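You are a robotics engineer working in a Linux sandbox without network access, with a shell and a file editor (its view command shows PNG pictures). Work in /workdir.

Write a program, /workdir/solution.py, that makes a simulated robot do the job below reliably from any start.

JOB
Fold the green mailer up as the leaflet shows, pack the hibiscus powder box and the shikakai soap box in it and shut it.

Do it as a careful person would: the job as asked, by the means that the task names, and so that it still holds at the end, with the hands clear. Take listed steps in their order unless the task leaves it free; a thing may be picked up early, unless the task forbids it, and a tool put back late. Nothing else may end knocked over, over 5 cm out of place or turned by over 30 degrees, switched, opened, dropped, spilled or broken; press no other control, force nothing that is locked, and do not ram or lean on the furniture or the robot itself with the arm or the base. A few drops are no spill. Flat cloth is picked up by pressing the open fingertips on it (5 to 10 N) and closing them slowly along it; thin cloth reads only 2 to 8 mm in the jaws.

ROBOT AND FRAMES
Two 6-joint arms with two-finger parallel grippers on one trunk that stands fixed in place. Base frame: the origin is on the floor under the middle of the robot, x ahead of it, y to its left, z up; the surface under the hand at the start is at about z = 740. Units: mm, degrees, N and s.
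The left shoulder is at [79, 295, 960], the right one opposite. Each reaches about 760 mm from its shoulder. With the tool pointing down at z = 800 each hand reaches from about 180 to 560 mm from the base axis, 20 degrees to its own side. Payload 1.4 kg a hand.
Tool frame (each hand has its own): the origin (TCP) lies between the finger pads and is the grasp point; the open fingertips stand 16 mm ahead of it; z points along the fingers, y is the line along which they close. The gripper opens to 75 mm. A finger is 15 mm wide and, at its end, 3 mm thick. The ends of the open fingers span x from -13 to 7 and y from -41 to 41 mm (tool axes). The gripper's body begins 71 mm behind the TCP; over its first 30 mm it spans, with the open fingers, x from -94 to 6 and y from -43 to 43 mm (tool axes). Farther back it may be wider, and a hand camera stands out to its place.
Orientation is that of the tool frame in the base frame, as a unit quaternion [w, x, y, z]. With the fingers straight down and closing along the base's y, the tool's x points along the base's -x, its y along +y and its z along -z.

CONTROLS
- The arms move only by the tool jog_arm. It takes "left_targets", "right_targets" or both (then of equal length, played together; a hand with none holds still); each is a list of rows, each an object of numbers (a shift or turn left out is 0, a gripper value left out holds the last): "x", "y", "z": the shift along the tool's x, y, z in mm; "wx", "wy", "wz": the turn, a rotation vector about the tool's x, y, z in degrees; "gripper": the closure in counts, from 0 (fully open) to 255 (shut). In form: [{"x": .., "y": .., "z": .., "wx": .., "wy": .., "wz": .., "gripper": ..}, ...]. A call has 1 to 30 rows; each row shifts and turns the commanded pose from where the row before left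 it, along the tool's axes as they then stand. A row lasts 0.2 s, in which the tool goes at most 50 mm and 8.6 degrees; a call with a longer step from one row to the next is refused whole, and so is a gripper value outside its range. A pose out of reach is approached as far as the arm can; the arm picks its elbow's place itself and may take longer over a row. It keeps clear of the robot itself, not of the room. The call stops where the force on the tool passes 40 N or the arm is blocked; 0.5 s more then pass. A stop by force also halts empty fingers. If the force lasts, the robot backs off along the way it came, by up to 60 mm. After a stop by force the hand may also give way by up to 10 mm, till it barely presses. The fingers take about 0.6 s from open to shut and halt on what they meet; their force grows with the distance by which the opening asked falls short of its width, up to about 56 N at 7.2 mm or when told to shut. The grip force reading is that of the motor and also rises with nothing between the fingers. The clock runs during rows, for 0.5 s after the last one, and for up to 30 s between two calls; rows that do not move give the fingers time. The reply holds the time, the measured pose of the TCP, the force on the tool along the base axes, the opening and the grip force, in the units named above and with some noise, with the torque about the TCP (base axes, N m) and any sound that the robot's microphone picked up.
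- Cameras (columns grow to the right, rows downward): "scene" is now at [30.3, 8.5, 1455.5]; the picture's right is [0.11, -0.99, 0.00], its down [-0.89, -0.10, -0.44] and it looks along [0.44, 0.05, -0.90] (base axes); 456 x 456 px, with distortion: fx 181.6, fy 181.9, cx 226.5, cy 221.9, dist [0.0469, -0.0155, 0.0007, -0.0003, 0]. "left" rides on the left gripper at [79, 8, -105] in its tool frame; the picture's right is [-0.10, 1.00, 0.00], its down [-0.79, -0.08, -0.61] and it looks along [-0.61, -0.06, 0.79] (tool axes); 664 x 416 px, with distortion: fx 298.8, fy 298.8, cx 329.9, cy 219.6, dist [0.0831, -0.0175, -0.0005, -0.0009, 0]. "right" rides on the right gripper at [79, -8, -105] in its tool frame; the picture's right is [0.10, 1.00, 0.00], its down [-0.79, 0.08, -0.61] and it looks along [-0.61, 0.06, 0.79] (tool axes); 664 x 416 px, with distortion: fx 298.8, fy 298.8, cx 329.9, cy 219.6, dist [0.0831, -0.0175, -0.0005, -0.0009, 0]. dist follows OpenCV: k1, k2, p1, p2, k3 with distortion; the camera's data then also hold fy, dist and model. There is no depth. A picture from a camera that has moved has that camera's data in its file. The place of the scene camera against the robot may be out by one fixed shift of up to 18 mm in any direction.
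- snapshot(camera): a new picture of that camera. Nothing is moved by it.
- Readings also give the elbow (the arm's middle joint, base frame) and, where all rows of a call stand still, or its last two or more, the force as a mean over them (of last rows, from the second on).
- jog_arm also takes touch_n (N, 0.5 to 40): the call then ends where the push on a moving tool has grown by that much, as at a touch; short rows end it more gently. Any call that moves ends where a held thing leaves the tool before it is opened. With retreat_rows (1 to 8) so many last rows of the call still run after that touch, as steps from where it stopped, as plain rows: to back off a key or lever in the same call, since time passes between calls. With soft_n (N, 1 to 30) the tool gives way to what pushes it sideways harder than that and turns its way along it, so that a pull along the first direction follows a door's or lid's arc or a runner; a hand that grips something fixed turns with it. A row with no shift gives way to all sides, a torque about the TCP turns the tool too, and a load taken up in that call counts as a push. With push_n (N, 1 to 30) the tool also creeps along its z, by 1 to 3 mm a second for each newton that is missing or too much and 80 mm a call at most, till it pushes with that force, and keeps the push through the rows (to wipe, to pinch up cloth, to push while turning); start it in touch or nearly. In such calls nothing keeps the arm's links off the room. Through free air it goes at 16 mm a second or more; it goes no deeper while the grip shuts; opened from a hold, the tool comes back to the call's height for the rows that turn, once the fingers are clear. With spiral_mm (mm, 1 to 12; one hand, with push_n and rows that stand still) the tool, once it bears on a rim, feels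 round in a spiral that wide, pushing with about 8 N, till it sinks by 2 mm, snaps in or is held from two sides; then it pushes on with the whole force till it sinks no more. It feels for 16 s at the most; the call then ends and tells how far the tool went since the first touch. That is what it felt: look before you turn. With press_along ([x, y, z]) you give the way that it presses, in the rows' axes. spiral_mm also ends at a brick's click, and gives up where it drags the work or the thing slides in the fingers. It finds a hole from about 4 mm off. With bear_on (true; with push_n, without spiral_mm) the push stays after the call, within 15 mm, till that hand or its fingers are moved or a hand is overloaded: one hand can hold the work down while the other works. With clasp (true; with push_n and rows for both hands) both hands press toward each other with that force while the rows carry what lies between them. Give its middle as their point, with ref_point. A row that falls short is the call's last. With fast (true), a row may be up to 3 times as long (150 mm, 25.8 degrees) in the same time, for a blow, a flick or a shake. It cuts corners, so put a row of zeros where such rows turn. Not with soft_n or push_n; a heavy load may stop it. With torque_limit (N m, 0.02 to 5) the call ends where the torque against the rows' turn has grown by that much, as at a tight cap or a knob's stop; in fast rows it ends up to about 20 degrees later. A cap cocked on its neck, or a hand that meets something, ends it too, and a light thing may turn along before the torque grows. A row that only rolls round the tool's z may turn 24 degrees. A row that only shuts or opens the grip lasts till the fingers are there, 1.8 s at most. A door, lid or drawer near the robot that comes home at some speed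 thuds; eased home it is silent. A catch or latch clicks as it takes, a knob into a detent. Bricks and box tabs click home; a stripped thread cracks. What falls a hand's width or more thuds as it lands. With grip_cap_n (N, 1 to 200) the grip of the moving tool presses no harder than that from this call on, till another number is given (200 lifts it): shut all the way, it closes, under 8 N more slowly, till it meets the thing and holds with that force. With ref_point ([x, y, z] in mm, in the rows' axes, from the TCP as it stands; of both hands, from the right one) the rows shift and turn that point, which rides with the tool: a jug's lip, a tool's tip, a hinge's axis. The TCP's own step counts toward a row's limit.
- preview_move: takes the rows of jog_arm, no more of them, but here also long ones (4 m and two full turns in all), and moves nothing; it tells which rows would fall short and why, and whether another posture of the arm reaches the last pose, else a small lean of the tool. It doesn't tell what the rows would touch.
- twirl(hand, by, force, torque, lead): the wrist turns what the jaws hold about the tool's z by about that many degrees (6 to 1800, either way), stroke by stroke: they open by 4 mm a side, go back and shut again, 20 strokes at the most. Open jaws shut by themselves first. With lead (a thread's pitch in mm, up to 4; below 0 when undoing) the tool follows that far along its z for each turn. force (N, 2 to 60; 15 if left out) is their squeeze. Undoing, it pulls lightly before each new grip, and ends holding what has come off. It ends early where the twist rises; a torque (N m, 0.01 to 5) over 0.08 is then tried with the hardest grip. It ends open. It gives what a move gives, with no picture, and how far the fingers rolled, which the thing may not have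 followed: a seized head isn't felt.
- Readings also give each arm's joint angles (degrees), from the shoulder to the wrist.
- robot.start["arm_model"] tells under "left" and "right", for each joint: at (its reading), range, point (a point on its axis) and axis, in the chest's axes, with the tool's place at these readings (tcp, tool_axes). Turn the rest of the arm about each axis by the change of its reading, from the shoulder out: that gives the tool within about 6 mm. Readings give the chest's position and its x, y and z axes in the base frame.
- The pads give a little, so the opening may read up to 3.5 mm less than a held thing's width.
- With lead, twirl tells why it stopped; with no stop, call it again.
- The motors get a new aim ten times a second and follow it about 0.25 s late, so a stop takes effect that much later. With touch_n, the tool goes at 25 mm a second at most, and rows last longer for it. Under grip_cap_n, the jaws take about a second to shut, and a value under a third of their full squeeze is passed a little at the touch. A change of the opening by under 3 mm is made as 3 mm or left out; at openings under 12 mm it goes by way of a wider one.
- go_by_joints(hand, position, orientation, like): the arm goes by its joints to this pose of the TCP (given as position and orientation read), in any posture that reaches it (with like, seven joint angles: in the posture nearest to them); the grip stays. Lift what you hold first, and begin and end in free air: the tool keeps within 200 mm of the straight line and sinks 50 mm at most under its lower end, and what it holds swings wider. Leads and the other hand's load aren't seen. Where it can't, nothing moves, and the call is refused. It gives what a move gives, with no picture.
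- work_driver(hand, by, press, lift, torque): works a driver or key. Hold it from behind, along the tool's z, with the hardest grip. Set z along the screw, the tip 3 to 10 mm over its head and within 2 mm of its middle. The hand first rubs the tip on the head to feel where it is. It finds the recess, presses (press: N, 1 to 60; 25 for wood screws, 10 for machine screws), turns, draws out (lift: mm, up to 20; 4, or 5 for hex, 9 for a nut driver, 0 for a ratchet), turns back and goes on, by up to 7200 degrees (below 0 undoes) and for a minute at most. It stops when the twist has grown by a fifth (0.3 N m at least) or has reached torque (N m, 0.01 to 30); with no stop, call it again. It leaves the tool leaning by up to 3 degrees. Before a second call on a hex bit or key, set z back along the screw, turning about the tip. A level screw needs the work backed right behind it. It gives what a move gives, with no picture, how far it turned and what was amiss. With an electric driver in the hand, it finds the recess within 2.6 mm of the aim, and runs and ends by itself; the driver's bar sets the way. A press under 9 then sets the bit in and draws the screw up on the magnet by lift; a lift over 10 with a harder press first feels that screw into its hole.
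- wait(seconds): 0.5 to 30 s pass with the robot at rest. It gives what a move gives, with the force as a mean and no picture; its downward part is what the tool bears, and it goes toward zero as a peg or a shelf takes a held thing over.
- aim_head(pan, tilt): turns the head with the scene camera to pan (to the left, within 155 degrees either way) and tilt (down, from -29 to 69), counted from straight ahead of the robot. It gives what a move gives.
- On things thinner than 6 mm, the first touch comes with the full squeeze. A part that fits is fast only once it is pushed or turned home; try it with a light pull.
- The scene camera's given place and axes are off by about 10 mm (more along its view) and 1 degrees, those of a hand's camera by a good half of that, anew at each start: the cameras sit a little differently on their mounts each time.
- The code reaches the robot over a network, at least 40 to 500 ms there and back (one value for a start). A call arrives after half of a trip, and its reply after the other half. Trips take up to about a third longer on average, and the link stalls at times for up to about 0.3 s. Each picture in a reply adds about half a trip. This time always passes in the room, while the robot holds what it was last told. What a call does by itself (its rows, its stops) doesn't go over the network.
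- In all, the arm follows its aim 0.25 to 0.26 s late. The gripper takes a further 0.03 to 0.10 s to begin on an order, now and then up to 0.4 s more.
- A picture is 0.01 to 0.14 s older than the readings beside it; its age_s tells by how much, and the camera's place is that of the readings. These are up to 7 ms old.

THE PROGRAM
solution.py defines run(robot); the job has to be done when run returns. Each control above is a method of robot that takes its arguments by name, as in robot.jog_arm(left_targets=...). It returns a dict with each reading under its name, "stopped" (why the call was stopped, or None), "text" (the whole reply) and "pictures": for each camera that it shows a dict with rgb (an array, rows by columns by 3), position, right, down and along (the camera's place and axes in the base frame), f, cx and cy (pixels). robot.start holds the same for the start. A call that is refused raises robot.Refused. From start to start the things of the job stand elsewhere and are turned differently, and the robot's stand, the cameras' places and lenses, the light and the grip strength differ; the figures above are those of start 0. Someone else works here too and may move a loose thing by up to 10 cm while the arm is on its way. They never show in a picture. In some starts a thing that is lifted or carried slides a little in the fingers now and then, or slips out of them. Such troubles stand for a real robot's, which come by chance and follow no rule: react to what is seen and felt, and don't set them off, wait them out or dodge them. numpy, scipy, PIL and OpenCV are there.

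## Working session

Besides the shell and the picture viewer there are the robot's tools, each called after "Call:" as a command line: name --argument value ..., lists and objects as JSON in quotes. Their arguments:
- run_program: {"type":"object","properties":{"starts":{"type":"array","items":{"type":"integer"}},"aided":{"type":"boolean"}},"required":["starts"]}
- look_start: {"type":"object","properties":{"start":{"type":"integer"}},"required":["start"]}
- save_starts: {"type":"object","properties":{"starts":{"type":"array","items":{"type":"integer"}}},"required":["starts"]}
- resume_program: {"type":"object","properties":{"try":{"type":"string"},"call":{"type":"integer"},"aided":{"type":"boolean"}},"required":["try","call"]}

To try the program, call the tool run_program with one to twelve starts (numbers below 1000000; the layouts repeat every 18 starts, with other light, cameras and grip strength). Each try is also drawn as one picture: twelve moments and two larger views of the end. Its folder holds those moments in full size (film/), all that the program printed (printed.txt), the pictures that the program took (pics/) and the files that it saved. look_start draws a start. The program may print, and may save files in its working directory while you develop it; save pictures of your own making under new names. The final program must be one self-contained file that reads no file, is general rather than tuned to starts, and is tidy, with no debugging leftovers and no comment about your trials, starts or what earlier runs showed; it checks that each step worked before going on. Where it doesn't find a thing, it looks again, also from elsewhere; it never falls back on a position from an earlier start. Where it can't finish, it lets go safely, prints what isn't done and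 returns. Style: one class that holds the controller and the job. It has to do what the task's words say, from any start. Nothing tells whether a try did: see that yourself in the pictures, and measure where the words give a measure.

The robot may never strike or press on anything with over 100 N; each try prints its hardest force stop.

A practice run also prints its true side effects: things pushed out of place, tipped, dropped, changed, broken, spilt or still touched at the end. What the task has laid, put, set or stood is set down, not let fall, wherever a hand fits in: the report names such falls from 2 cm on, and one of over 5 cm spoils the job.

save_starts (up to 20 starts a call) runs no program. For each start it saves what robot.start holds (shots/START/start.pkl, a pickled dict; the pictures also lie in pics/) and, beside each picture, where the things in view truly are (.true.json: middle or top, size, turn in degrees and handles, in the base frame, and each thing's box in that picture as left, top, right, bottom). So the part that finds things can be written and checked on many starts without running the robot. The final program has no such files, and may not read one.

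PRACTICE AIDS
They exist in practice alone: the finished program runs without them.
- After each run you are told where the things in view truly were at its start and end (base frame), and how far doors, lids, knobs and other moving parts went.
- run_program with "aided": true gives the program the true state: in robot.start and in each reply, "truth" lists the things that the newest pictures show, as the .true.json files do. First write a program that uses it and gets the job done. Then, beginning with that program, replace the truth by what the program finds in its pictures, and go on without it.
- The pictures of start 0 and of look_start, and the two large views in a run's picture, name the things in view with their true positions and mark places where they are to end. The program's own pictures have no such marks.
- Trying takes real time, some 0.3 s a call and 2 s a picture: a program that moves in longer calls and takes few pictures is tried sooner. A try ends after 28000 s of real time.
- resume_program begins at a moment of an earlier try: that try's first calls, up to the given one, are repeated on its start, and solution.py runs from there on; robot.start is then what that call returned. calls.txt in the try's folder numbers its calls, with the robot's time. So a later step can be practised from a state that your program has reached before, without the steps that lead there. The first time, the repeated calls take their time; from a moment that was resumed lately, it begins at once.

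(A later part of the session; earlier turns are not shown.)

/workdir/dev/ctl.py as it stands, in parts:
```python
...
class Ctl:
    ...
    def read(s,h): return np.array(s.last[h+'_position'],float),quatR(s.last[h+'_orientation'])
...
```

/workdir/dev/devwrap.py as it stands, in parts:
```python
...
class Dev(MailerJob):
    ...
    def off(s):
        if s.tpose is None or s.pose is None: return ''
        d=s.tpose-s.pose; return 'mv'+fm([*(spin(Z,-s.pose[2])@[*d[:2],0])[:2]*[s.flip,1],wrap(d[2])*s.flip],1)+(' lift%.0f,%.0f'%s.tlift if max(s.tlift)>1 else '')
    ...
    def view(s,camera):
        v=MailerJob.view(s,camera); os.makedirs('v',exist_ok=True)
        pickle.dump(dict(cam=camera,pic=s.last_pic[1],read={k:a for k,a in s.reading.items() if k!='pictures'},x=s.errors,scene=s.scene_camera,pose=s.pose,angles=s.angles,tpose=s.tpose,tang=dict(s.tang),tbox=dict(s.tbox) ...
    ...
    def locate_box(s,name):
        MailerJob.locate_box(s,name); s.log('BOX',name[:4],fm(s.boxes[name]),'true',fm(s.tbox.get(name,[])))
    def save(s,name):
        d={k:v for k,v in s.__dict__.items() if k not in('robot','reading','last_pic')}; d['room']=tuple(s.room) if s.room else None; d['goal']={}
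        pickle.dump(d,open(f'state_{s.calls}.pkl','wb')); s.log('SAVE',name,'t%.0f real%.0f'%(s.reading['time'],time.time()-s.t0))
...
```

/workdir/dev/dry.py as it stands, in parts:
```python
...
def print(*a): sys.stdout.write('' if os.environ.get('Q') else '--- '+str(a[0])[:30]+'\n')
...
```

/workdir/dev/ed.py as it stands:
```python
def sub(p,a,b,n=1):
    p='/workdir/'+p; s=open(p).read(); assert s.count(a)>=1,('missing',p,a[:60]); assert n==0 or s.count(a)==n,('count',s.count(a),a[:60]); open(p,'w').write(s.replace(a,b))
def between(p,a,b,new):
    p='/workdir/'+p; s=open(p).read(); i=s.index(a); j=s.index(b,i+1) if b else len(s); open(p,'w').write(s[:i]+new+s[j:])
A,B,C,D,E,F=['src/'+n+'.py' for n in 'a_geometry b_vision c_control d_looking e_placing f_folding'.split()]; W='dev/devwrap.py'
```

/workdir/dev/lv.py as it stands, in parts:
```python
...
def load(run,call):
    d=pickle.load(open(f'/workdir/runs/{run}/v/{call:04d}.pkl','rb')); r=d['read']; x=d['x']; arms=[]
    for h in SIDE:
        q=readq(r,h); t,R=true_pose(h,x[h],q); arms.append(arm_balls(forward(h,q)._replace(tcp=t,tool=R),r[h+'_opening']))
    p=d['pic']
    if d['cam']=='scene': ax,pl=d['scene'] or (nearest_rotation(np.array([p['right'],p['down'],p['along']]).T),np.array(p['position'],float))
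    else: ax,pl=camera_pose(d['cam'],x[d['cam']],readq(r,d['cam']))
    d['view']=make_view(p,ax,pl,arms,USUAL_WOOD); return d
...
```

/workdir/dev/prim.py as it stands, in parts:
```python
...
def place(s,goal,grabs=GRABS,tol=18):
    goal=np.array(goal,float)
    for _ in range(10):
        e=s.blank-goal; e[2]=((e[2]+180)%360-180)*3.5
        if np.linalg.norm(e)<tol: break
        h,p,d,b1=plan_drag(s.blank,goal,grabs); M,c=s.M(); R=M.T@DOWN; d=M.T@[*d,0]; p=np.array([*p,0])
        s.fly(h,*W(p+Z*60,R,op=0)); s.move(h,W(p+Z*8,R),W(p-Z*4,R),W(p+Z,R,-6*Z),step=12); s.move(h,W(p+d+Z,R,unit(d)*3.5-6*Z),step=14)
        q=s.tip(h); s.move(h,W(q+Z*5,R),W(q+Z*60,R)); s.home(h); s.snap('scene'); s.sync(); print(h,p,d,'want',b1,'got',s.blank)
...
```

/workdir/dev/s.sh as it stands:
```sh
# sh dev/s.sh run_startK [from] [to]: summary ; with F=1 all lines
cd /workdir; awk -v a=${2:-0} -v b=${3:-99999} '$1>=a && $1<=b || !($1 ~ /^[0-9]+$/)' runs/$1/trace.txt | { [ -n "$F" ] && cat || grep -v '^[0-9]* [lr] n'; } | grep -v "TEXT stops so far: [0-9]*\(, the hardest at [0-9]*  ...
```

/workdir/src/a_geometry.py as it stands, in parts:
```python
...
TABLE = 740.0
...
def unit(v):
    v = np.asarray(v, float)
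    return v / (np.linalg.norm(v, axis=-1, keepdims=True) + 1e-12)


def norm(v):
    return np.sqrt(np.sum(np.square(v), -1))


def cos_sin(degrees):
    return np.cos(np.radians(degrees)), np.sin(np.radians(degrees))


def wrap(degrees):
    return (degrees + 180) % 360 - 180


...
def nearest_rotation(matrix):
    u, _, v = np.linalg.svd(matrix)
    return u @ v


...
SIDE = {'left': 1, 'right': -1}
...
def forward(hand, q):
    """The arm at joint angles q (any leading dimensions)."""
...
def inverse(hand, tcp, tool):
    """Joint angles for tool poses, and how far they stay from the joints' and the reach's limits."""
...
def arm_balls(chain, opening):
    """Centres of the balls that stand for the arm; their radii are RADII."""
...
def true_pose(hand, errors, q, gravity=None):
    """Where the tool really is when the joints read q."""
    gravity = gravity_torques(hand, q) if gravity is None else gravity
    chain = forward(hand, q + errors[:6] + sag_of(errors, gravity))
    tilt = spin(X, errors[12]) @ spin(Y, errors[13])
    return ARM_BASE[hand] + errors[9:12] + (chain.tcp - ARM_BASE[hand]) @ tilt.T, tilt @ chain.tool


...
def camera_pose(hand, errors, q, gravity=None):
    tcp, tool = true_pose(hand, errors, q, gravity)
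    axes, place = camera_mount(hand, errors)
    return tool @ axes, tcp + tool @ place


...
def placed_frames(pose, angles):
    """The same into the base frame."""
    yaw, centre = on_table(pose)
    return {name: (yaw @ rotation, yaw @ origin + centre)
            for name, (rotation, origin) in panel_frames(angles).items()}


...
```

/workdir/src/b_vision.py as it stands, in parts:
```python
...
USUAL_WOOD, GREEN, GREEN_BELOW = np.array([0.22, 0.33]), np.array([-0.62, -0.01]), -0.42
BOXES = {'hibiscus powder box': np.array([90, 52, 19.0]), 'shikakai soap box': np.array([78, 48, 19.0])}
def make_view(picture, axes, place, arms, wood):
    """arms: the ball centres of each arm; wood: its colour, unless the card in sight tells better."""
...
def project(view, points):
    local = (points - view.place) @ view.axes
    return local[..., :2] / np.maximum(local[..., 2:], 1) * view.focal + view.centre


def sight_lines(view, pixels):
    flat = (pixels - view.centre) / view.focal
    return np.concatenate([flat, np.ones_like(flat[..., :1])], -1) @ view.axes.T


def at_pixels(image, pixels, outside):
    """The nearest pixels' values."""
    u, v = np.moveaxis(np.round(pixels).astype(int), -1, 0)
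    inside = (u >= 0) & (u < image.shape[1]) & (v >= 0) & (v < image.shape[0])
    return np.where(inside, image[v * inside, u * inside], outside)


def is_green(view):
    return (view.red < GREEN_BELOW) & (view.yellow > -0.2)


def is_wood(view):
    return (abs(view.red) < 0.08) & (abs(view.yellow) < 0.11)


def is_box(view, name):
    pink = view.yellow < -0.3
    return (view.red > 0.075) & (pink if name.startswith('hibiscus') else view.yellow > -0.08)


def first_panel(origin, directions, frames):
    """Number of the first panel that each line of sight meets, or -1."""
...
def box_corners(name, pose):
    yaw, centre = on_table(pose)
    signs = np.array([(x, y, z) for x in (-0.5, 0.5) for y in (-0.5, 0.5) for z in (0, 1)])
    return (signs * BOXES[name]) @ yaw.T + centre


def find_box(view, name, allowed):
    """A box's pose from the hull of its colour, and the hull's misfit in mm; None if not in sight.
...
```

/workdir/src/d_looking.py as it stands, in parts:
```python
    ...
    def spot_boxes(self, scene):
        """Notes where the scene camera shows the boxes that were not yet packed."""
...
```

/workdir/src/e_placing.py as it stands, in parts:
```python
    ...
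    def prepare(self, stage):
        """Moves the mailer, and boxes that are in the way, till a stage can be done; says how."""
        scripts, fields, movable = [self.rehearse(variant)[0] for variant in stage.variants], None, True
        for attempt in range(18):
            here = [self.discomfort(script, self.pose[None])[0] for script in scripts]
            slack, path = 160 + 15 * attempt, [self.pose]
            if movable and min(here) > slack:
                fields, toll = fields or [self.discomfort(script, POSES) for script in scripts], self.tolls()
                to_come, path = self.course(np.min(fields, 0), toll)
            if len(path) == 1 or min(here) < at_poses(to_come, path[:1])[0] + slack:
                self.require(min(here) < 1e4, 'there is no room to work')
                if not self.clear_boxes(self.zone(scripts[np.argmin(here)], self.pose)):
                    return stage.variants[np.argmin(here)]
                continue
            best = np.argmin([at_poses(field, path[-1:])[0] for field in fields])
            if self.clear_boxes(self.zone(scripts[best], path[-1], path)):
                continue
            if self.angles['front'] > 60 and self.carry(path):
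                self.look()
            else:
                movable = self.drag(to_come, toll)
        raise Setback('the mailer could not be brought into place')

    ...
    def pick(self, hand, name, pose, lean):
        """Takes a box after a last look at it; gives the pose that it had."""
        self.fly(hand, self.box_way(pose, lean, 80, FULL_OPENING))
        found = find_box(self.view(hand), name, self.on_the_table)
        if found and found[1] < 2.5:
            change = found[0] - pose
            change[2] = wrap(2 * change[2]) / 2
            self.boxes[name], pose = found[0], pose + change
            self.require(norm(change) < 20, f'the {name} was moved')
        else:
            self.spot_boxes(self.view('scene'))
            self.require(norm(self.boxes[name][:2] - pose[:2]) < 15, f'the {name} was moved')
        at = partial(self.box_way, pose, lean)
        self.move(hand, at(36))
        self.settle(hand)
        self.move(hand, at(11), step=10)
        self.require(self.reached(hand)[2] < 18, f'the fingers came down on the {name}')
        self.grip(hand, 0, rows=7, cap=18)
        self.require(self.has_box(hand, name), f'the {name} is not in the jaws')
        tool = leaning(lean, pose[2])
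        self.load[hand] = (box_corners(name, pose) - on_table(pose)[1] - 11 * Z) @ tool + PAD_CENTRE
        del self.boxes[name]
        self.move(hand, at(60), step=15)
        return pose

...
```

```bash
cd /workdir; cat > dev/bx.py <<'EOF'
exec(open('/workdir/dev/off.py').read())
def load_view(p,wood=None):
    d=pickle.load(open(p,'rb')); cam=d['cam']; pic=d['pic']; r=d['read']
    def meas(h):
        w,x,y,z=r[h+'_orientation']; return np.array(r[h+'_position'],float),Rotation.from_quat([x,y,z,w]).as_matrix()
    qs={h:inverse(h,*meas(h))[0] for h in SIDE}
    arms=[]
    for h in SIDE:
        tcp,tool=true_pose(h,d['x'][h],qs[h]); arms.append(arm_balls(forward(h,qs[h])._replace(tcp=tcp,tool=tool),r[h+'_opening']))
    if cam=='scene':
        given=nearest_rotation(np.transpose([pic[k] for k in('right','down','along')])); axes,place=d['scene'] or (given,np.array(pic['position'],float))
    else: axes,place=camera_pose(cam,d['x'][cam],qs[cam])
    return d,make_view(pic,axes,place,arms,USUAL_WOOD if wood is None else wood)
def undist(d):
    p=d['pic']; m=np.array([[p['f'],0,p['cx']],[0,p['fy'],p['cy']],[0,0,1]]); return cv2.undistort(p['rgb'],m,np.array(p['dist'],float))
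EOF
cat > /tmp/t.py <<'EOF'
exec(open('/workdir/dev/bx.py').read())
from PIL import Image
ims=[]
for c in ('0004','0040','0088'):
    d,v=load_view(f'/workdir/runs/086_start26/v/{c}.pkl'); im=undist(d)
    print(d['cam'],v.wood.round(2).tolist(),[find_box(v,n,lambda p:True) for n in BOXES])
    m=np.zeros_like(im); m[is_box(v,'shik')]=(255,160,0); m[is_box(v,'hibiscus')]=(255,0,255); m[is_wood(v)]=(90,70,40); m[is_green(v)]=(0,120,0)
    ims.append(np.vstack([im[60:300,100:420],m[60:300,100:420]]))
Image.fromarray(np.hstack(ims)).resize((1600,800),Image.NEAREST).save('/tmp/a.png')
EOF
python3 /tmp/t.py
```

```text
scene [0.16, 0.35] [(array([630.6, 104.5, 172.3]), np.float64(1.5013407306893916)), (array([ 838.6, -257.8,   13.4]), np.float64(4.053461795099508))]
scene [0.16, 0.36] [(array([631.1, 104.6,  -7.8]), np.float64(1.5470715452929098)), (array([ 803.5, -286.7,   14.5]), np.float64(6.031280231728288))]
scene [0.16, 0.35] [(array([619.9,  93.3,  -7.2]), np.float64(1.8376850394412498)), (array([ 825.3, -156.2,  150.5]), np.float64(3.660343770621042))]
```

View /tmp/a.png

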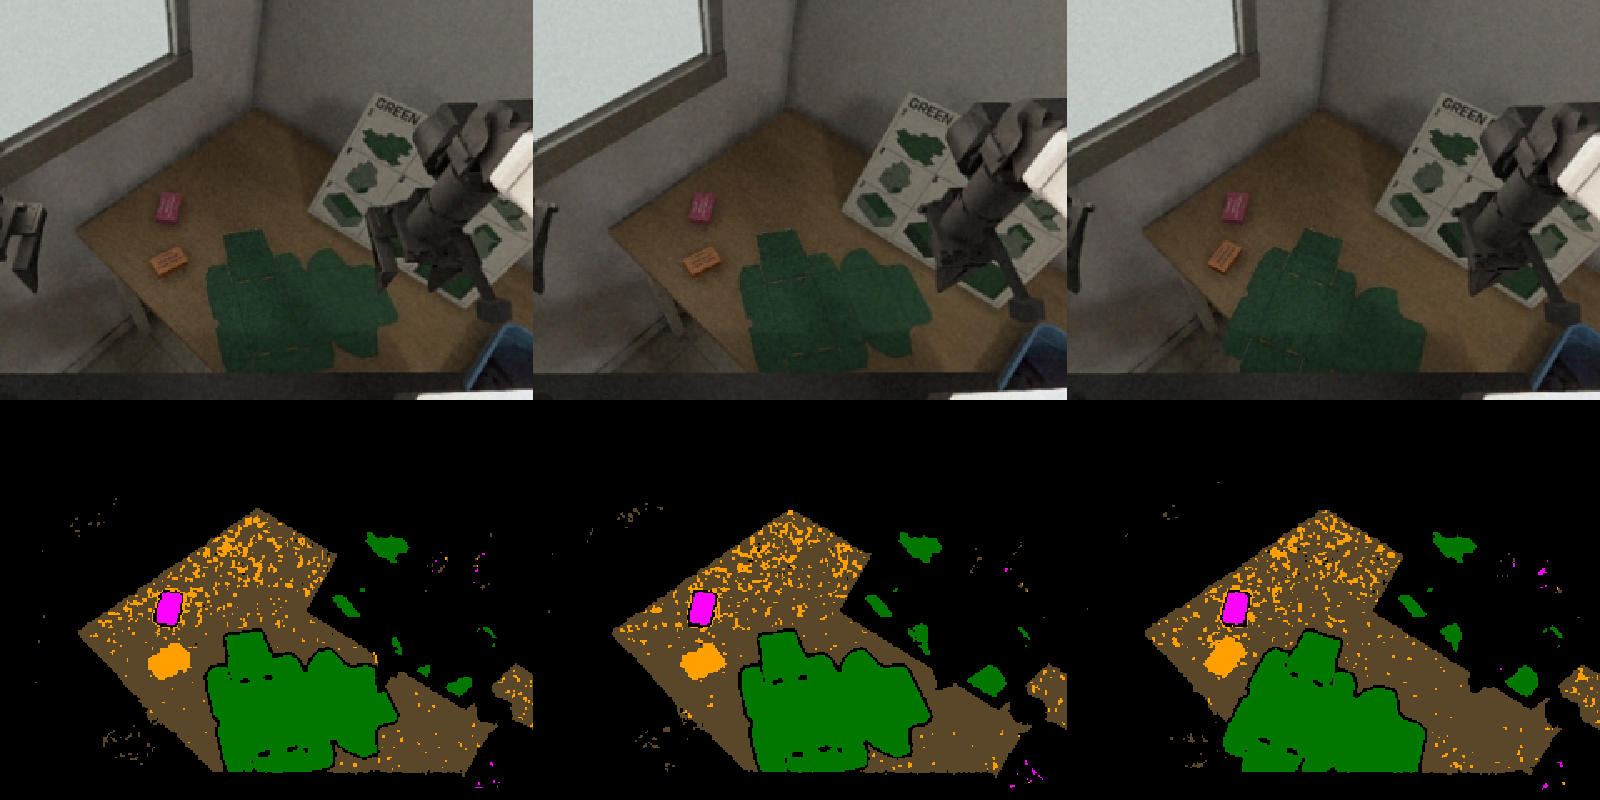

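```bash
cd /workdir; ls -d runs/*/v | tr '\n' ' '; ls shots | tr '\n' ' '; cat > /tmp/t.py <<'EOF'
exec(open('/workdir/dev/bx.py').read())
import os
for run in sorted(glob.glob('/workdir/runs/08[016]_*/v')):
    st={}
    for p in sorted(glob.glob(run+'/*.pkl'))[::2]:
        d,v=load_view(p)
        for n,t in d['tbox'].items():
            if abs(t[2]-749)>2: continue
            top=box_corners(n,t[[0,1,3]])[1::2]; 
            if ((top-v.place)@v.axes[:,2]).min()<60: continue
            px=project(v,top).mean(0)+0.6*(project(v,top)-project(v,top).mean(0))
            m=cv2.fillConvexPoly(np.zeros(v.red.shape,np.uint8),cv2.convexHull(np.int32(px)),1)>0
            if m.sum()<15 or v.hidden[m].any() or np.median(v.red[m])<0.1: continue
            w=(abs(v.red)<0.15)&(abs(v.yellow)<0.15)
            st.setdefault((d['cam'][0],n[:3]),[]).append([*np.percentile(v.red[m],[10,50]),np.median(v.yellow[m]),np.median(v.red[w]),np.percentile(v.red[w],99)])
    print(run[14:-2],' | '.join(f'{k[0]}{k[1]} '+' '.join('%.2f'%a for a in np.median(x,0)) for k,x in sorted(st.items()) if k[0]!='r'))
EOF
python3 /tmp/t.py
```

```text
runs/077_start1/v runs/077_start11/v runs/077_start2/v runs/077_start8/v runs/078_start2/v runs/079_start2/v runs/079_start8/v runs/080_start0/v runs/080_start11/v runs/080_start13/v runs/080_start2/v runs/081_start0/v runs/081_start11/v runs/081_start13/v runs/081_start2/v runs/082_start2/v runs/083_start11/v runs/084_start2/v runs/085_start11/v runs/086_start19/v runs/086_start21/v runs/086_start26/v runs/086_start31/v 0 1 10 11 12 13 14 15 16 17 2 3 4 5 6 7 8 9 080_start0 lhib 0.04 0.41 -0.49 0.01 0.07 | lshi 0.28 0.34 0.40 0.02 0.08 | shib 0.27 0.34 -0.46 0.03 0.07 | sshi 0.25 0.30 0.27 0.03 0.07
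080_start11 lhib 0.16 0.32 -0.45 0.02 0.08 | lshi 0.30 0.32 0.42 0.02 0.08 | shib 0.20 0.27 -0.42 0.01 0.05 | sshi 0.31 0.35 0.56 0.01 0.05
080_start13 lhib 0.03 0.47 -0.54 -0.00 0.03 | shib 0.28 0.33 -0.46 0.03 0.06 | sshi 0.20 0.23 0.09 0.03 0.06
080_start2 lhib 0.12 0.61 -0.66 0.08 0.11 | lshi 0.31 0.34 0.38 0.02 0.07 | shib 0.23 0.30 -0.46 0.01 0.05 | sshi 0.30 0.33 0.39 0.01 0.05
081_start0 lhib 0.11 0.36 -0.47 0.02 0.08 | lshi 0.22 0.30 0.34 0.01 0.07 | shib 0.31 0.36 -0.46 0.03 0.07 | sshi 0.27 0.31 0.29 0.03 0.08
081_start11 lhib 0.17 0.38 -0.48 0.03 0.09 | lshi 0.32 0.34 0.49 0.04 0.08 | shib 0.21 0.28 -0.42 0.01 0.05 | sshi 0.31 0.34 0.54 0.01 0.05
081_start13 lhib 0.06 0.38 -0.53 0.03 0.08 | lshi 0.25 0.33 0.35 0.06 0.09 | shib 0.28 0.34 -0.46 0.03 0.06 | sshi 0.21 0.26 0.17 0.03 0.06
081_start2 lhib 0.08 0.52 -0.55 0.06 0.09 | lshi 0.31 0.34 0.42 0.02 0.06 | shib 0.26 0.34 -0.47 0.01 0.05 | sshi 0.30 0.33 0.45 0.01 0.05
086_start19 lhib 0.11 0.36 -0.47 0.00 0.06 | lshi 0.24 0.26 0.38 -0.01 0.05 | shib 0.23 0.31 -0.44 0.00 0.07 | sshi 0.12 0.17 0.03 0.00 0.07
086_start21 lhib 0.08 0.33 -0.48 0.01 0.07 | lshi 0.27 0.32 0.38 0.01 0.08 | shib 0.29 0.33 -0.48 0.01 0.06 | sshi 0.26 0.33 0.40 0.01 0.06
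086_start26 lhib 0.09 0.35 -0.46 0.01 0.07 | lshi 0.29 0.31 0.43 0.02 0.08 | shib 0.31 0.41 -0.50 0.05 0.11 | sshi 0.20 0.23 0.01 0.05 0.11
086_start31 lhib 0.12 0.44 -0.53 0.02 0.06 | lshi 0.30 0.35 0.43 0.04 0.08 | shib 0.29 0.39 -0.47 0.02 0.05 | sshi 0.20 0.24 0.15 0.02 0.05
```

```bash
cd /workdir; grep -n "is_wood\|is_box\|view.red\|view.yellow" src/*.py | cut -c1-170; cat > /tmp/t.py <<'EOF'
exec(open('/workdir/dev/bx.py').read())
import os
from multiprocessing import Pool
def over_wood(view):
    bare=(abs(view.red)<0.15)&(abs(view.yellow)<0.15)
    return [c-(np.median(c[bare]) if bare.sum()>500 else 0) for c in (view.red,view.yellow)]
def find2(view,name,allowed,thr,mix=0):
    red,yellow=over_wood(view)
    m=(red>thr)&(yellow<-0.3) if name[0]=='h' else (red+mix*np.minimum(yellow,0.3)>thr)&(yellow>-0.08)
    mask = cv2.morphologyEx(np.uint8(m), cv2.MORPH_CLOSE, np.ones((3, 3)))
    mask = cv2.morphologyEx(mask, cv2.MORPH_OPEN, np.ones((2, 2)) if view.focal[0] < 250 else np.ones((3, 3)))
    directions = np.stack(cos_sin(np.arange(0, 360, 6)))
    fits = []
    for contour in cv2.findContours(mask, cv2.RETR_EXTERNAL, cv2.CHAIN_APPROX_NONE)[0]:
        pixels = contour[:, 0].astype(float)
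        ray = sight_lines(view, pixels.mean(0))
        depth = (TABLE + 10 - view.place[2]) / min(ray[2], -0.05)
        middle, size = view.place + depth * ray, depth / view.focal[0]
        if not 1500 < cv2.contourArea(cv2.convexHull(contour)) * size**2 < 16000 or not allowed(middle): continue
        inside=cv2.fillConvexPoly(np.zeros_like(mask),cv2.convexHull(contour),1)>0
        if np.percentile(red[inside],70)<0.19: continue
        extent = (pixels @ directions).max(0)
        def misfit(x): return ((project(view, box_corners(name, x[:3])) @ directions).max(0) + x[3] - extent) * size
        fit = min((least_squares(misfit, np.r_[middle[:2], yaw, 0], loss='soft_l1', max_nfev=15, bounds=([-np.inf] * 3 + [-1.5], [np.inf] * 3 + [0.7])) for yaw in (0, 60, 120)), key=lambda result: result.cost)
        fits.append((np.sqrt(np.mean(fit.fun**2)), *fit.x[:3]))
    return (np.array(min(fits)[1:]), min(fits)[0]) if fits else None
ok=lambda p: 150<p[0]<900 and abs(p[1])<600
V={'old':lambda v,n:find_box(v,n,ok),'.075':lambda v,n:find2(v,n,ok,.075),'.10':lambda v,n:find2(v,n,ok,.10),'.13':lambda v,n:find2(v,n,ok,.13),'.16':lambda v,n:find2(v,n,ok,.16),'m.17':lambda v,n:find2(v,n,ok,.17,.25)}
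def one(p):
    d,v=load_view(p); out=[]
    if d['scene'] is None: return out
    for n,t in d['tbox'].items():
        if abs(t[2]-749)>2: continue
        c=box_corners(n,t[[0,1,3]]); px=project(v,c)
        vis=((c-v.place)@v.axes[:,2]).min()>60 and not at_pixels(v.hidden,px,1).any() and (first_panel(v.place,unit(c-v.place),placed_frames(d['pose'],d['angles']))<0).all() and (d['cam']=='scene' or norm(c[0]-v.place)<380)
        for k,f in V.items():
            r=f(v,n)
            out.append((p.split('/')[3],d['cam']=='scene',n[:3],k,vis,None if r is None else (*(r[0][:2]-t[:2]),wrap(2*(r[0][2]-t[3]))/2,r[1]),p))
    return out
ps=[p for run in sorted(glob.glob('/workdir/runs/08[016]_*/v')) for p in sorted(glob.glob(run+'/*.pkl'))[:110]]
res=sum(Pool(4).map(one,ps),[]); pickle.dump(res,open('/tmp/res.pkl','wb'))
for sc in (True,False):
  for n in ('hib','shi'):
    for k in V:
        R=[r for r in res if r[1]==sc and r[2]==n and r[3]==k]; lim=5 if sc else 2.5
        good=[r for r in R if r[5] and r[5][3]<lim]; vis=[r for r in R if r[4]]
        gv=[r for r in good if r[4] and norm(np.array(r[5][:2]))<25]
        dev=np.concatenate([ (lambda a:a-np.median(a,0))(np.array([r[5][:3] for r in gv if r[0]==run])) for run in {r[0] for r in gv}])
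        print('scene' if sc else 'hand ',n,k,'vis',len(vis),'found',len(gv),'false',sum(norm(np.array(r[5][:2]))>30 for r in good),'misfit %.2f'%np.median([r[5][3] for r in gv]),'dev',np.percentile(norm(dev[:,:2]),[50,95]),np.percentile(abs(dev[:,2]),[50,95]))
EOF
time python3 /tmp/t.py
```

```text
src/b_vision.py:64:    return (view.red < GREEN_BELOW) & (view.yellow > -0.2)
src/b_vision.py:67:def is_wood(view):
src/b_vision.py:68:    return (abs(view.red) < 0.08) & (abs(view.yellow) < 0.11)
src/b_vision.py:71:def is_box(view, name):
src/b_vision.py:72:    pink = view.yellow < -0.3
src/b_vision.py:73:    return (view.red > 0.075) & (pink if name.startswith('hibiscus') else view.yellow > -0.08)
src/b_vision.py:90:    scores = [(1.0 * is_green(view) - 0.7 * is_wood(view)) * (view.hidden == 0) for view in views]
src/b_vision.py:132:    red = map_coordinates(view.red, [path[..., 1], path[..., 0]], order=1, mode='nearest')
src/b_vision.py:172:    mask = np.zeros(view.red.shape, np.uint8)
src/b_vision.py:177:    red = view.red[::3, ::3][(mask > view.hidden)[::3, ::3]]
src/b_vision.py:247:        red = cv2.resize(view.red[corner[1]:corner[1] + 150, corner[0]:corner[0] + 140], None, fx=4, fy=4)
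src/b_vision.py:276:    mask = cv2.morphologyEx(np.uint8(is_box(view, name)), cv2.MORPH_CLOSE, np.ones((3, 3)))
src/b_vision.py:364:        colour = is_wood(view) | is_green(view) | (view.red > 0.075)
scene hib old vis 162 found 159 false 0 misfit 1.71 dev [0.6 3.4] [0.3 3.5]
scene hib .075 vis 162 found 159 false 0 misfit 1.77 dev [0.5 3.7] [0.4 2.8]
scene hib .10 vis 162 found 159 false 0 misfit 1.77 dev [0.5 3.7] [0.4 2.8]
scene hib .13 vis 162 found 159 false 0 misfit 1.77 dev [0.5 3.7] [0.4 2.8]
scene hib .16 vis 162 found 159 false 0 misfit 1.77 dev [0.5 3.7] [0.4 2.8]
scene hib m.17 vis 162 found 159 false 0 misfit 1.77 dev [0.5 3.7] [0.4 2.8]
scene shi old vis 164 found 136 false 8 misfit 1.65 dev [0.7 3. ] [0.9 3.8]
scene shi .075 vis 164 found 157 false 1 misfit 1.42 dev [0.7 3. ] [0.7 2.9]
scene shi .10 vis 164 found 158 false 0 misfit 1.45 dev [0.6 2.4] [0.5 3. ]
scene shi .13 vis 164 found 161 false 0 misfit 1.50 dev [0.7 2.7] [0.5 2.1]
scene shi .16 vis 164 found 161 false 0 misfit 1.52 dev [0.6 3.7] [0.3 3. ]
scene shi m.17 vis 164 found 161 false 0 misfit 1.57 dev [0.7 3.8] [0.4 2. ]
hand  hib old vis 39 found 39 false 0 misfit 0.43 dev [1.5 4.8] [0.3 1.1]
hand  hib .075 vis 39 found 39 false 0 misfit 0.45 dev [1.5 5. ] [0.2 0.9]
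hand  hib .10 vis 39 found 39 false 0 misfit 0.45 dev [1.5 5. ] [0.2 0.9]
hand  hib .13 vis 39 found 39 false 0 misfit 0.45 dev [1.5 5. ] [0.2 0.9]
hand  hib .16 vis 39 found 39 false 0 misfit 0.45 dev [1.5 5. ] [0.3 0.9]
hand  hib m.17 vis 39 found 39 false 0 misfit 0.45 dev [1.5 5. ] [0.3 0.9]
hand  shi old vis 58 found 50 false 0 misfit 0.55 dev [1.3 2.9] [0.2 0.7]
hand  shi .075 vis 58 found 58 false 0 misfit 0.40 dev [1.5 3.3] [0.2 0.7]
hand  shi .10 vis 58 found 58 false 0 misfit 0.38 dev [1.5 3.3] [0.2 0.7]
hand  shi .13 vis 58 found 58 false 0 misfit 0.39 dev [1.6 3.3] [0.2 0.7]
hand  shi .16 vis 58 found 58 false 0 misfit 0.41 dev [1.5 3.2] [0.2 0.6]
hand  shi m.17 vis 58 found 58 false 0 misfit 0.40 dev [1.6 3.3] [0.2 0.7]
real	1m45.860s
user	3m12.696s
sys	0m7.310s
```

```bash
cd /workdir; cat > /tmp/e1.py <<'EOF'
exec(open('/workdir/dev/ed.py').read())
sub(B,'''def is_box(view, name):
    pink = view.yellow < -0.3
    return (view.red > 0.075) & (pink if name.startswith('hibiscus') else view.yellow > -0.08)
''','''def over_wood(view):
    """red and yellow less what is left of them on the bare table in this very picture."""
    bare = (abs(view.red) < 0.15) & (abs(view.yellow) < 0.15)
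    return [tint - (np.median(tint[bare]) if bare.sum() > 500 else 0) for tint in (view.red, view.yellow)]
''')
sub(B,'''    mask = cv2.morphologyEx(np.uint8(is_box(view, name)), cv2.MORPH_CLOSE, np.ones((3, 3)))
''','''    red, yellow = over_wood(view)
    mask = (red > 0.13) & (yellow < -0.3 if name.startswith('hibiscus') else yellow > -0.08)
    mask = cv2.morphologyEx(np.uint8(mask), cv2.MORPH_CLOSE, np.ones((3, 3)))
''')
sub(B,'''        if not 1500 < cv2.contourArea(cv2.convexHull(contour)) * size**2 < 16000 or not allowed(middle):
            continue
''','''        inside = cv2.fillConvexPoly(np.zeros_like(mask), cv2.convexHull(contour), 1) > 0
        if not (1800 < inside.sum() * size**2 < 17000 and np.percentile(red[inside], 70) > 0.19 and allowed(middle)):
            continue
''')
sub(E,'''        scripts, fields, movable = [self''','''        self.spot_boxes(self.view('scene'))
        for name in sorted(set(BOXES) - self.packed - set(self.boxes)):
            self.locate_box(name)
        scripts, fields, movable = [self''')
EOF
python3 /tmp/e1.py; F=1 W=150 sh dev/s.sh 086_start21 52 75;  F=1 W=150 sh dev/s.sh 086_start21 305 320; F=1 W=150 sh dev/s.sh 086_start21 445 465
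```

```text
52 l n4 g-273,182,60 e2,-5,-12 F-0,-5,-1 op51.1/16 mv-9.5,9.3,0.1   
52 > put left hibiscus powder box 660,60,0
53 l n6 g-374,187,60 e4,0,-0 F0,-8,1 op51.1/16 mv-9.5,9.3,0.1   
54 l n3 g-374,187,35 e2,-2,-0 F-0,-2,0 op51.1/16 mv-9.5,9.3,0.1   
55 l n1 g-374,187,35 e1,0,-2 F0,-3,0 op51.1/16 mv-9.5,9.3,0.1   
56 l n1 g-374,187,35 e-0,0,-1 F-0,3,-1 op51.1/16 mv-9.5,9.3,0.1   
57 l n5 g-374,187,8 e-0,1,4 F1,0,1 op51.1/16 mv-9.5,9.3,0.1   
58 l n8 g-374,187,65 e0,0,-6 F2,-6,0 op59.2/0 mv-9.5,9.3,0.1   
58 COURSE 307,-163,-121 -> 400,-80,0 cost 0 togo 134
58 > park shikakai soap box
59 l n9 fly 548,81,840 e4 mv-9.5,9.3,0.1   
60 BOX shik 551,164,108 true 559,166,749,109,0
61 l n12 fly 252,294,1011 e3 mv-9.5,9.3,0.1   
61 > pick left shikakai soap box 551,164,288
62 l n27 g-406,40,80 e-0,0,2 F2,-1,0 op74.6/0 mv-9.5,9.3,0.1   
64 l n2 g-404,39,36 e-1,1,5 F-1,0,1 op74.6/0 mv-9.5,9.3,0.1   
65 l n1 g-404,39,36 e0,1,0 F-1,2,0 op74.6/0 mv-9.5,9.3,0.1   
66 l n3 g-404,39,11 e0,0,0 F-0,-3,3 op74.6/0 mv-9.5,9.3,0.1   
67 l n7 g-404,39,11 e-0,1,1 F-0,-1,1 op0.0/0 mv-9.5,9.3,0.1   
67 SETBACK the shikakai soap box is not in the jaws
67 > recover
68 l n13 fly 559,170,815 e5 mv-9.5,9.3,0.1   
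69 l n20 fly 254,296,1010 e4 mv-9.5,9.3,0.1   
72 l n12 fly 391,58,1028 e3 mv-9.5,9.3,0.1   
74 r n4 fly 285,-180,966 e2 mv-9.5,9.3,0.1   
75 LOOK 0.92 5s 308,-163,-121 mv-9.1,9.1,0.2 
75 COURSE 308,-163,-121 -> 400,-80,0 cost 0 togo 133
75 > park shikakai soap box
305 l n16 g191,318,65 e4,-21,26 F1,-0,-1 op0.0/42 mv10.7,4.0,0.8   
306 BOX shik 622,217,40 true 630,221,749,-139,0
307 l n12 fly 254,297,1009 e5 mv10.7,4.0,0.8   
307 > pick left shikakai soap box 622,217,40
308 l n19 g193,316,80 e4,-0,2 F-4,2,-0 op74.4/0 mv10.7,4.0,0.8   
311 l n2 g193,316,36 e4,-0,4 F-3,1,2 op74.4/0 mv10.7,4.0,0.8   
312 l n1 g193,316,36 e-3,1,-8 F2,0,-0 op74.4/0 mv10.7,4.0,0.8   
313 l n1 g193,316,36 e1,0,1 F-2,1,-0 op74.4/0 mv10.7,4.0,0.8   
314 l n1 g193,316,36 e-1,-1,-1 F7,-1,-2 op74.4/0 mv10.7,4.0,0.8   
315 l n3 g193,316,11 e2,-1,10 F5,-1,0 op74.4/0 mv10.7,4.0,0.8   
315 SETBACK the fingers came down on the shikakai soap box
315 > recover
316 l n13 fly 607,193,818 e5 mv10.7,4.0,0.8   
317 l n19 fly 256,296,1008 e6 mv10.7,4.0,0.8   
320 l n3 fly 278,206,1025 e2 mv10.7,4.0,0.8   
445 l n8 g189,317,65 e2,-0,-4 F-1,1,-2 op54.7/0 mv9.7,2.7,0.8   
445 COURSE 415,-87,-3 -> 340,-40,-98 cost 340 togo 436
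445 > park shikakai soap box
446 l n6 fly 632,151,882 e6 mv9.7,2.7,0.8   
447 BOX shik 621,218,39 true 630,222,749,-140,0
448 l n15 fly 250,296,1011 e2 mv9.7,2.7,0.8   
448 > pick left shikakai soap box 621,218,39
449 l n19 g191,315,80 e-1,2,5 F-3,0,-0 op74.8/0 mv9.7,2.7,0.8   
452 l n2 g191,315,36 e-1,2,4 F-6,1,0 op74.8/0 mv9.7,2.7,0.8   
453 l n1 g191,315,36 e-1,0,-1 F-4,2,-0 op74.8/0 mv9.7,2.7,0.8   
454 l n1 g191,315,36 e1,-1,1 F2,0,-0 op74.8/0 mv9.7,2.7,0.8   
455 l n1 g191,315,36 e1,1,-0 F-6,0,0 op74.8/0 mv9.7,2.7,0.8   
456 l n3 g191,315,11 e-0,0,2 F2,-0,-0 op74.8/0 mv9.7,2.7,0.8   
457 l n7 g191,315,11 e0,1,1 F-0,-1,0 op47.8/15 mv9.7,2.7,0.8   
458 l n4 g191,315,60 e-3,3,-11 F-0,0,-1 op48.4/0 mv9.7,2.7,0.8   
458 > put left shikakai soap box 620,220,40
459 TEXT stopped in row 1 (left hand): the held thing left the tool; the commanded pose is now the measured one
459 SETBACK stopped in row 1 (left hand): the held thing left the tool; the commanded pose is now the measured one
459 l n2 g189,317,60 e-4,2,-5 F-9,1,1 op24.1/0 mv9.7,2.7,0.8   stopped in row 1 (left hand): the held thing left the tool; the commanded pose is now t
459 > recover
460 l n13 fly 598,200,853 e3 mv9.7,2.7,0.8   
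461 l n14 fly 252,294,1009 e3 mv9.7,2.7,0.8   
464 l n12 fly 256,-62,1037 e2 mv9.7,2.7,0.8   
```

```bash
cd /workdir; sh dev/s.sh 086_start21 67 545 | grep -v "> pick\|BOX\|SAVE prep"| cut -c1-120
```

```text
67 SETBACK the shikakai soap box is not in the jaws
67 > recover
75 LOOK 0.92 5s 308,-163,-121 mv-9.1,9.1,0.2 
75 COURSE 308,-163,-121 -> 400,-80,0 cost 0 togo 133
75 > park shikakai soap box
86 > put left shikakai soap box 600,240,40
92 COURSE 308,-163,-121 -> 400,-80,0 cost 0 togo 127
92 > drag
102 GLANCE 364,-112,-91 mv-2.3,11.9,0.2
102 COURSE 364,-112,-91 -> 400,-80,0 cost 0 togo 93
102 > drag
113 GLANCE 314,-89,-74 mv1.9,12.4,0.0
113 COURSE 314,-89,-74 -> 400,-80,0 cost 0 togo 75
113 > drag
124 GLANCE 341,-159,-55 mv5.4,11.6,0.3
124 COURSE 341,-159,-55 -> 400,-80,0 cost 0 togo 59
124 > drag
134 GLANCE 347,-58,-23 mv11.9,5.3,0.6
134 COURSE 347,-58,-23 -> 400,-80,0 cost 0 togo 25
134 > drag
143 GLANCE 418,-86,-3 mv12.1,1.9,-0.1
143 PREP front wall is  418,-86,-3 1 right leeway 11 67s
147 LOOK 0.86 5s 419,-87,-3 mv11.2,3.0,0.0 
147 > pry front
163 LOOK 0.88 5s 418,-89,-3 mv11.6,3.4,-0.2 f=9
163 > take_edge front
182 LOOK 0.90 8s 414,-88,-3 mv10.7,4.0,0.8 f=86 feR=-9 feL=-9
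182 SAVE the back wall is not up t399 real215
182 COURSE 414,-88,-3 -> 340,-40,-98 cost 340 togo 438
182 > park hibiscus powder box
195 > put left hibiscus powder box 680,100,-20
200 COURSE 414,-88,-3 -> 340,-40,-98 cost 340 togo 436
200 > park shikakai soap box
213 > put left shikakai soap box 620,220,40
217 COURSE 414,-88,-3 -> 340,-40,-98 cost 340 togo 436
217 > park shikakai soap box
230 > put left shikakai soap box 620,220,40
236 COURSE 414,-88,-3 -> 340,-40,-98 cost 340 togo 436
236 > park shikakai soap box
246 > put left shikakai soap box 620,220,40
250 COURSE 414,-88,-3 -> 340,-40,-98 cost 340 togo 436
250 > park shikakai soap box
263 > put left shikakai soap box 620,220,40
269 COURSE 414,-88,-3 -> 340,-40,-98 cost 340 togo 436
269 > park shikakai soap box
281 > put left shikakai soap box 620,220,40
285 COURSE 414,-88,-3 -> 340,-40,-98 cost 340 togo 436
285 > park shikakai soap box
298 > put left shikakai soap box 620,220,40
304 COURSE 414,-88,-3 -> 340,-40,-98 cost 340 togo 436
304 > park shikakai soap box
315 SETBACK the fingers came down on the shikakai soap box
315 > recover
323 LOOK 0.91 12s 415,-87,-3 mv9.7,2.7,0.8 f=86 feR=-8 feL=-8
323 COURSE 415,-87,-3 -> 340,-40,-98 cost 340 togo 436
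323 > park shikakai soap box
334 > put left shikakai soap box 620,220,40
340 COURSE 415,-87,-3 -> 340,-40,-98 cost 340 togo 436
340 > park shikakai soap box
351 > put left shikakai soap box 620,220,40
357 COURSE 415,-87,-3 -> 340,-40,-98 cost 340 togo 436
357 > park shikakai soap box
368 > put left shikakai soap box 620,220,40
373 COURSE 415,-87,-3 -> 340,-40,-98 cost 340 togo 436
373 > park shikakai soap box
385 > put left shikakai soap box 620,220,40
391 COURSE 415,-87,-3 -> 340,-40,-98 cost 340 togo 436
391 > park shikakai soap box
402 > put left shikakai soap box 620,220,40
408 COURSE 415,-87,-3 -> 340,-40,-98 cost 340 togo 436
408 > park shikakai soap box
420 > put left shikakai soap box 620,220,40
426 COURSE 415,-87,-3 -> 340,-40,-98 cost 340 togo 436
426 > park shikakai soap box
439 > put left shikakai soap box 620,220,40
445 COURSE 415,-87,-3 -> 340,-40,-98 cost 340 togo 436
445 > park shikakai soap box
458 > put left shikakai soap box 620,220,40
459 TEXT stopped in row 1 (left hand): the held thing left the tool; the commanded pose is now the measured one
459 SETBACK stopped in row 1 (left hand): the held thing left the tool; the commanded pose is now the measured one
459 > recover
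467 LOOK 0.94 6s 415,-88,-3 mv9.5,3.0,0.9 f=86 feR=-8 feL=-9
467 COURSE 415,-88,-3 -> 340,-40,-98 cost 340 togo 436
467 > carry
483 LOOK 0.92 6s 340,-42,-97 mv-4.0,10.6,0.2 f=87 feR=-8 feL=-9
483 COURSE 340,-42,-97 -> 340,-42,-97 cost 816 togo 341
483 PREP back wall is n 340,-42,-97 -1 left leeway 5 21s
488 LOOK 0.93 5s 341,-41,-97 mv3.7,9.8,-0.3 f=87 feR=-9 feL=-9
488 > pry wingR
507 LOOK 0.93 5s 340,-43,-97 mv5.5,10.6,-0.2 f=87 feR=-9 feL=-9 wL=10
507 > hold_down
518 LOOK 0.79 8s 343,-41,-97 mv5.0,10.2,-0.1 f=87 feR=-8 feL=-8 wL=10
528 > hold_down
541 LOOK 0.87 6s 342,-39,-98 mv3.1,11.4,0.0 f=86 b=84 feR=-9 feL=-9
541 SAVE the right ears are not in t1085 real585
541 COURSE 342,-39,-98 -> 420,0,-90 cost 0 togo 31
541 > carry
```

```bash
cd /workdir; sh dev/s.sh 086_start19 51 250 | grep -v "> pick\|SAVE prep"| cut -c1-220; F=1 W=150 sh dev/s.sh 086_start19 119 126;  F=1 W=150 sh dev/s.sh 086_start19 170 179; F=1 W=400 sh dev/s.sh 086_start19 86 90
```

```text
51 CAL 473,-46,-110 mv-0.0,-6.2,0.8 -0.0,-0.5,-0.1,-3.8,-1.1,-2.3,0.0,-0.0,0.1,-10.4,1.3,1.8,0.0,0.1,-4.6,-3.0,13.4,-0.2,0.1,0.3 -0.1,0.2,0.2,0.4,0.7,-0.2,0.0,0.0,0.4,6.4
51 SAVE the front wall is not up t90 real53
51 COURSE 473,-46,-110 -> 440,-80,-142 cost 0 togo 35
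51 > drag
62 GLANCE 411,-39,-130 mv0.9,-4.6,0.3
62 COURSE 411,-39,-130 -> 440,-80,-142 cost 0 togo 18
62 > drag
72 GLANCE 444,-87,-140 mv0.5,-5.6,0.8
72 PREP front wall is  444,-87,-140 -1 right leeway 14 23s
76 LOOK 0.91 6s 447,-85,-140 mv-3.9,-6.5,-0.7 
76 > pry front
89 TEXT right hand out of reach, approached as far as the arm can: row 1 (row 1: the arm can't take that pose from this posture; short by 0.0 mm and 3.0 degrees)
89 SETBACK a move fell short
89 > recover
97 LOOK 0.90 7s 461,-119,-142 mv-3.5,-5.7,-0.4 f=7
97 PREP front wall is  461,-119,-142 -1 right leeway 14 0s
98 > take_edge front
116 LOOK 0.92 8s 458,-124,-143 mv-2.1,-6.6,-0.6 f=86 feR=-9 feL=-9
116 SAVE the back wall is not up t280 real159
116 COURSE 458,-124,-143 -> 340,-20,-98 cost 239 togo 330
116 > park shikakai soap box
118 BOX shik 374,226,131 true 368,225,749,-47,0
126 SETBACK the fingers came down on the shikakai soap box
126 > recover
134 LOOK 0.93 6s 459,-122,-143 mv3.9,-6.0,0.5 f=86 feR=-9 feL=-9
134 COURSE 459,-122,-143 -> 340,-20,-98 cost 239 togo 323
134 > park shikakai soap box
136 BOX shik 381,162,128 true 375,160,749,-48,0
145 > put left shikakai soap box 580,320,0
151 COURSE 459,-122,-143 -> 340,-20,-98 cost 239 togo 329
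151 > carry
165 LOOK 0.93 9s 347,-25,-99 mv-1.2,-6.0,0.6 f=87 feR=-9 feL=-8
165 COURSE 347,-25,-99 -> 347,-25,-99 cost 2332 togo 247
165 PREP back wall is n 347,-25,-99 -1 left leeway 3 36s
170 LOOK 0.92 5s 347,-26,-99 mv1.7,-6.8,-0.5 f=87 feR=-8 feL=-8
170 > pry wingR
178 TEXT stopped in row 3 (left hand): the force on the tool passed its limit at 40 N (the readings are from after the stop); the commanded pose is now the measured one
178 SETBACK stopped in row 3 (left hand): the force on the tool passed its limit at 40 N (the readings are from after the stop); the commanded pose is now the measured on
178 > recover
187 LOOK 0.91 6s 349,-24,-99 mv1.4,-7.0,-0.8 f=86 feR=-9 feL=-9
187 COURSE 349,-24,-99 -> 349,-24,-99 cost 2691 togo 247
187 PREP back wall is n 349,-24,-99 -1 left leeway 3 2s
192 LOOK 0.90 6s 348,-24,-99 mv1.1,-5.9,-1.1 f=86 feR=-7 feL=-8
192 > pry wingR
211 LOOK 0.92 9s 350,-26,-99 mv2.9,-7.5,-0.7 f=87 feR=-9 feL=-9 wL=14
211 > hold_down
222 LOOK 0.89 6s 352,-22,-99 mv0.5,-6.8,-0.9 f=86 feR=-9 feL=-9 wL=14
232 > hold_down
247 LOOK 0.90 8s 349,-22,-99 mv0.4,-5.4,-0.0 f=86 b=83 feR=-8 feL=-8
247 SAVE the right ears are not in t584 real347
247 COURSE 349,-22,-99 -> 400,-20,-82 cost 0 togo 34
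247 > carry
119 l n8 fly 251,294,1008 e2 mv-2.1,-6.6,-0.6   
120 r n5 fly 249,-296,1010 e2 mv-2.1,-6.6,-0.6   
120 > pick left shikakai soap box 374,226,311
121 l n9 g-146,-329,80 e-2,0,2 F0,-0,1 op75.1/0 mv2.1,-6.6,0.6   
123 l n2 g-145,-325,36 e-1,1,2 F2,-1,3 op75.1/0 mv2.1,-6.6,0.6   
124 l n1 g-145,-325,36 e-0,1,0 F-0,-1,0 op75.1/0 mv2.1,-6.6,0.6   
125 l n1 g-145,-325,36 e-0,-0,-1 F-1,0,1 op75.1/0 mv2.1,-6.6,0.6   
126 l n3 g-145,-325,11 e-1,6,10 F1,-3,12 op75.1/0 mv2.1,-6.6,0.6   
126 SETBACK the fingers came down on the shikakai soap box
126 > recover
170 LOOK 0.92 5s 347,-26,-99 mv1.7,-6.8,-0.5 f=87 feR=-8 feL=-8
170 > pry wingR
171 l n11 g82,186,53 e-3,-1,1 F-2,6,-0 op62.9/0 mv1.7,-6.8,-0.5   
173 l n2 g82,186,12 e-2,-1,2 F-0,1,-0 op62.9/0 mv1.7,-6.8,-0.5   
174 l n1 g82,186,12 e-1,0,1 F-1,-0,-0 op62.9/0 mv1.7,-6.8,-0.5   
175 l n1 g82,186,12 e-1,-0,1 F0,1,0 op62.9/0 mv1.7,-6.8,-0.5   
176 l n1 g82,186,12 e0,-0,-1 F1,-1,-0 op62.9/0 mv1.7,-6.8,-0.5   
177 l n23 g82,186,3 e3,-3,-2 F1,-2,23 op62.9/0 mv1.7,-6.8,-0.5   
178 TEXT stopped in row 3 (left hand): the force on the tool passed its limit at 40 N (the readings are from after the stop); the commanded pose is no
178 SETBACK stopped in row 3 (left hand): the force on the tool passed its limit at 40 N (the readings are from after the stop); the commanded pose is
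178 l n5 g82,186,3 e4,2,2 F2,-2,1 op56.2/0 mv2.8,-5.9,-0.5   stopped in row 3 (left hand): the force on the tool passed its limit at 40 N (the reading
178 > recover
179 l n13 fly 514,71,800 e7 mv2.8,-5.9,-0.5   
86 r n7 g22,-61,3 e2,-0,-1 F1,-2,16 op59.2/9 mv-4.0,-7.9,-0.7 f=13  
87 r n5 g22,-61,3 e2,1,-1 F-2,-1,18 op59.2/9 mv-4.0,-7.9,-0.7 f=25  
89 TEXT right hand out of reach, approached as far as the arm can: row 1 (row 1: the arm can't take that pose from this posture; short by 0.0 mm and 3.0 degrees)
89 SETBACK a move fell short
89 r n2 g22,-61,3 e-1,-6,6 F2,1,2 op74.7/0 mv-6.3,-2.1,2.3 f=8  
89 > recover
90 r n13 g22,-61,3 e-9,31,5 F4,1,2 op74.7/0 mv-13.8,28.4,2.3   
```

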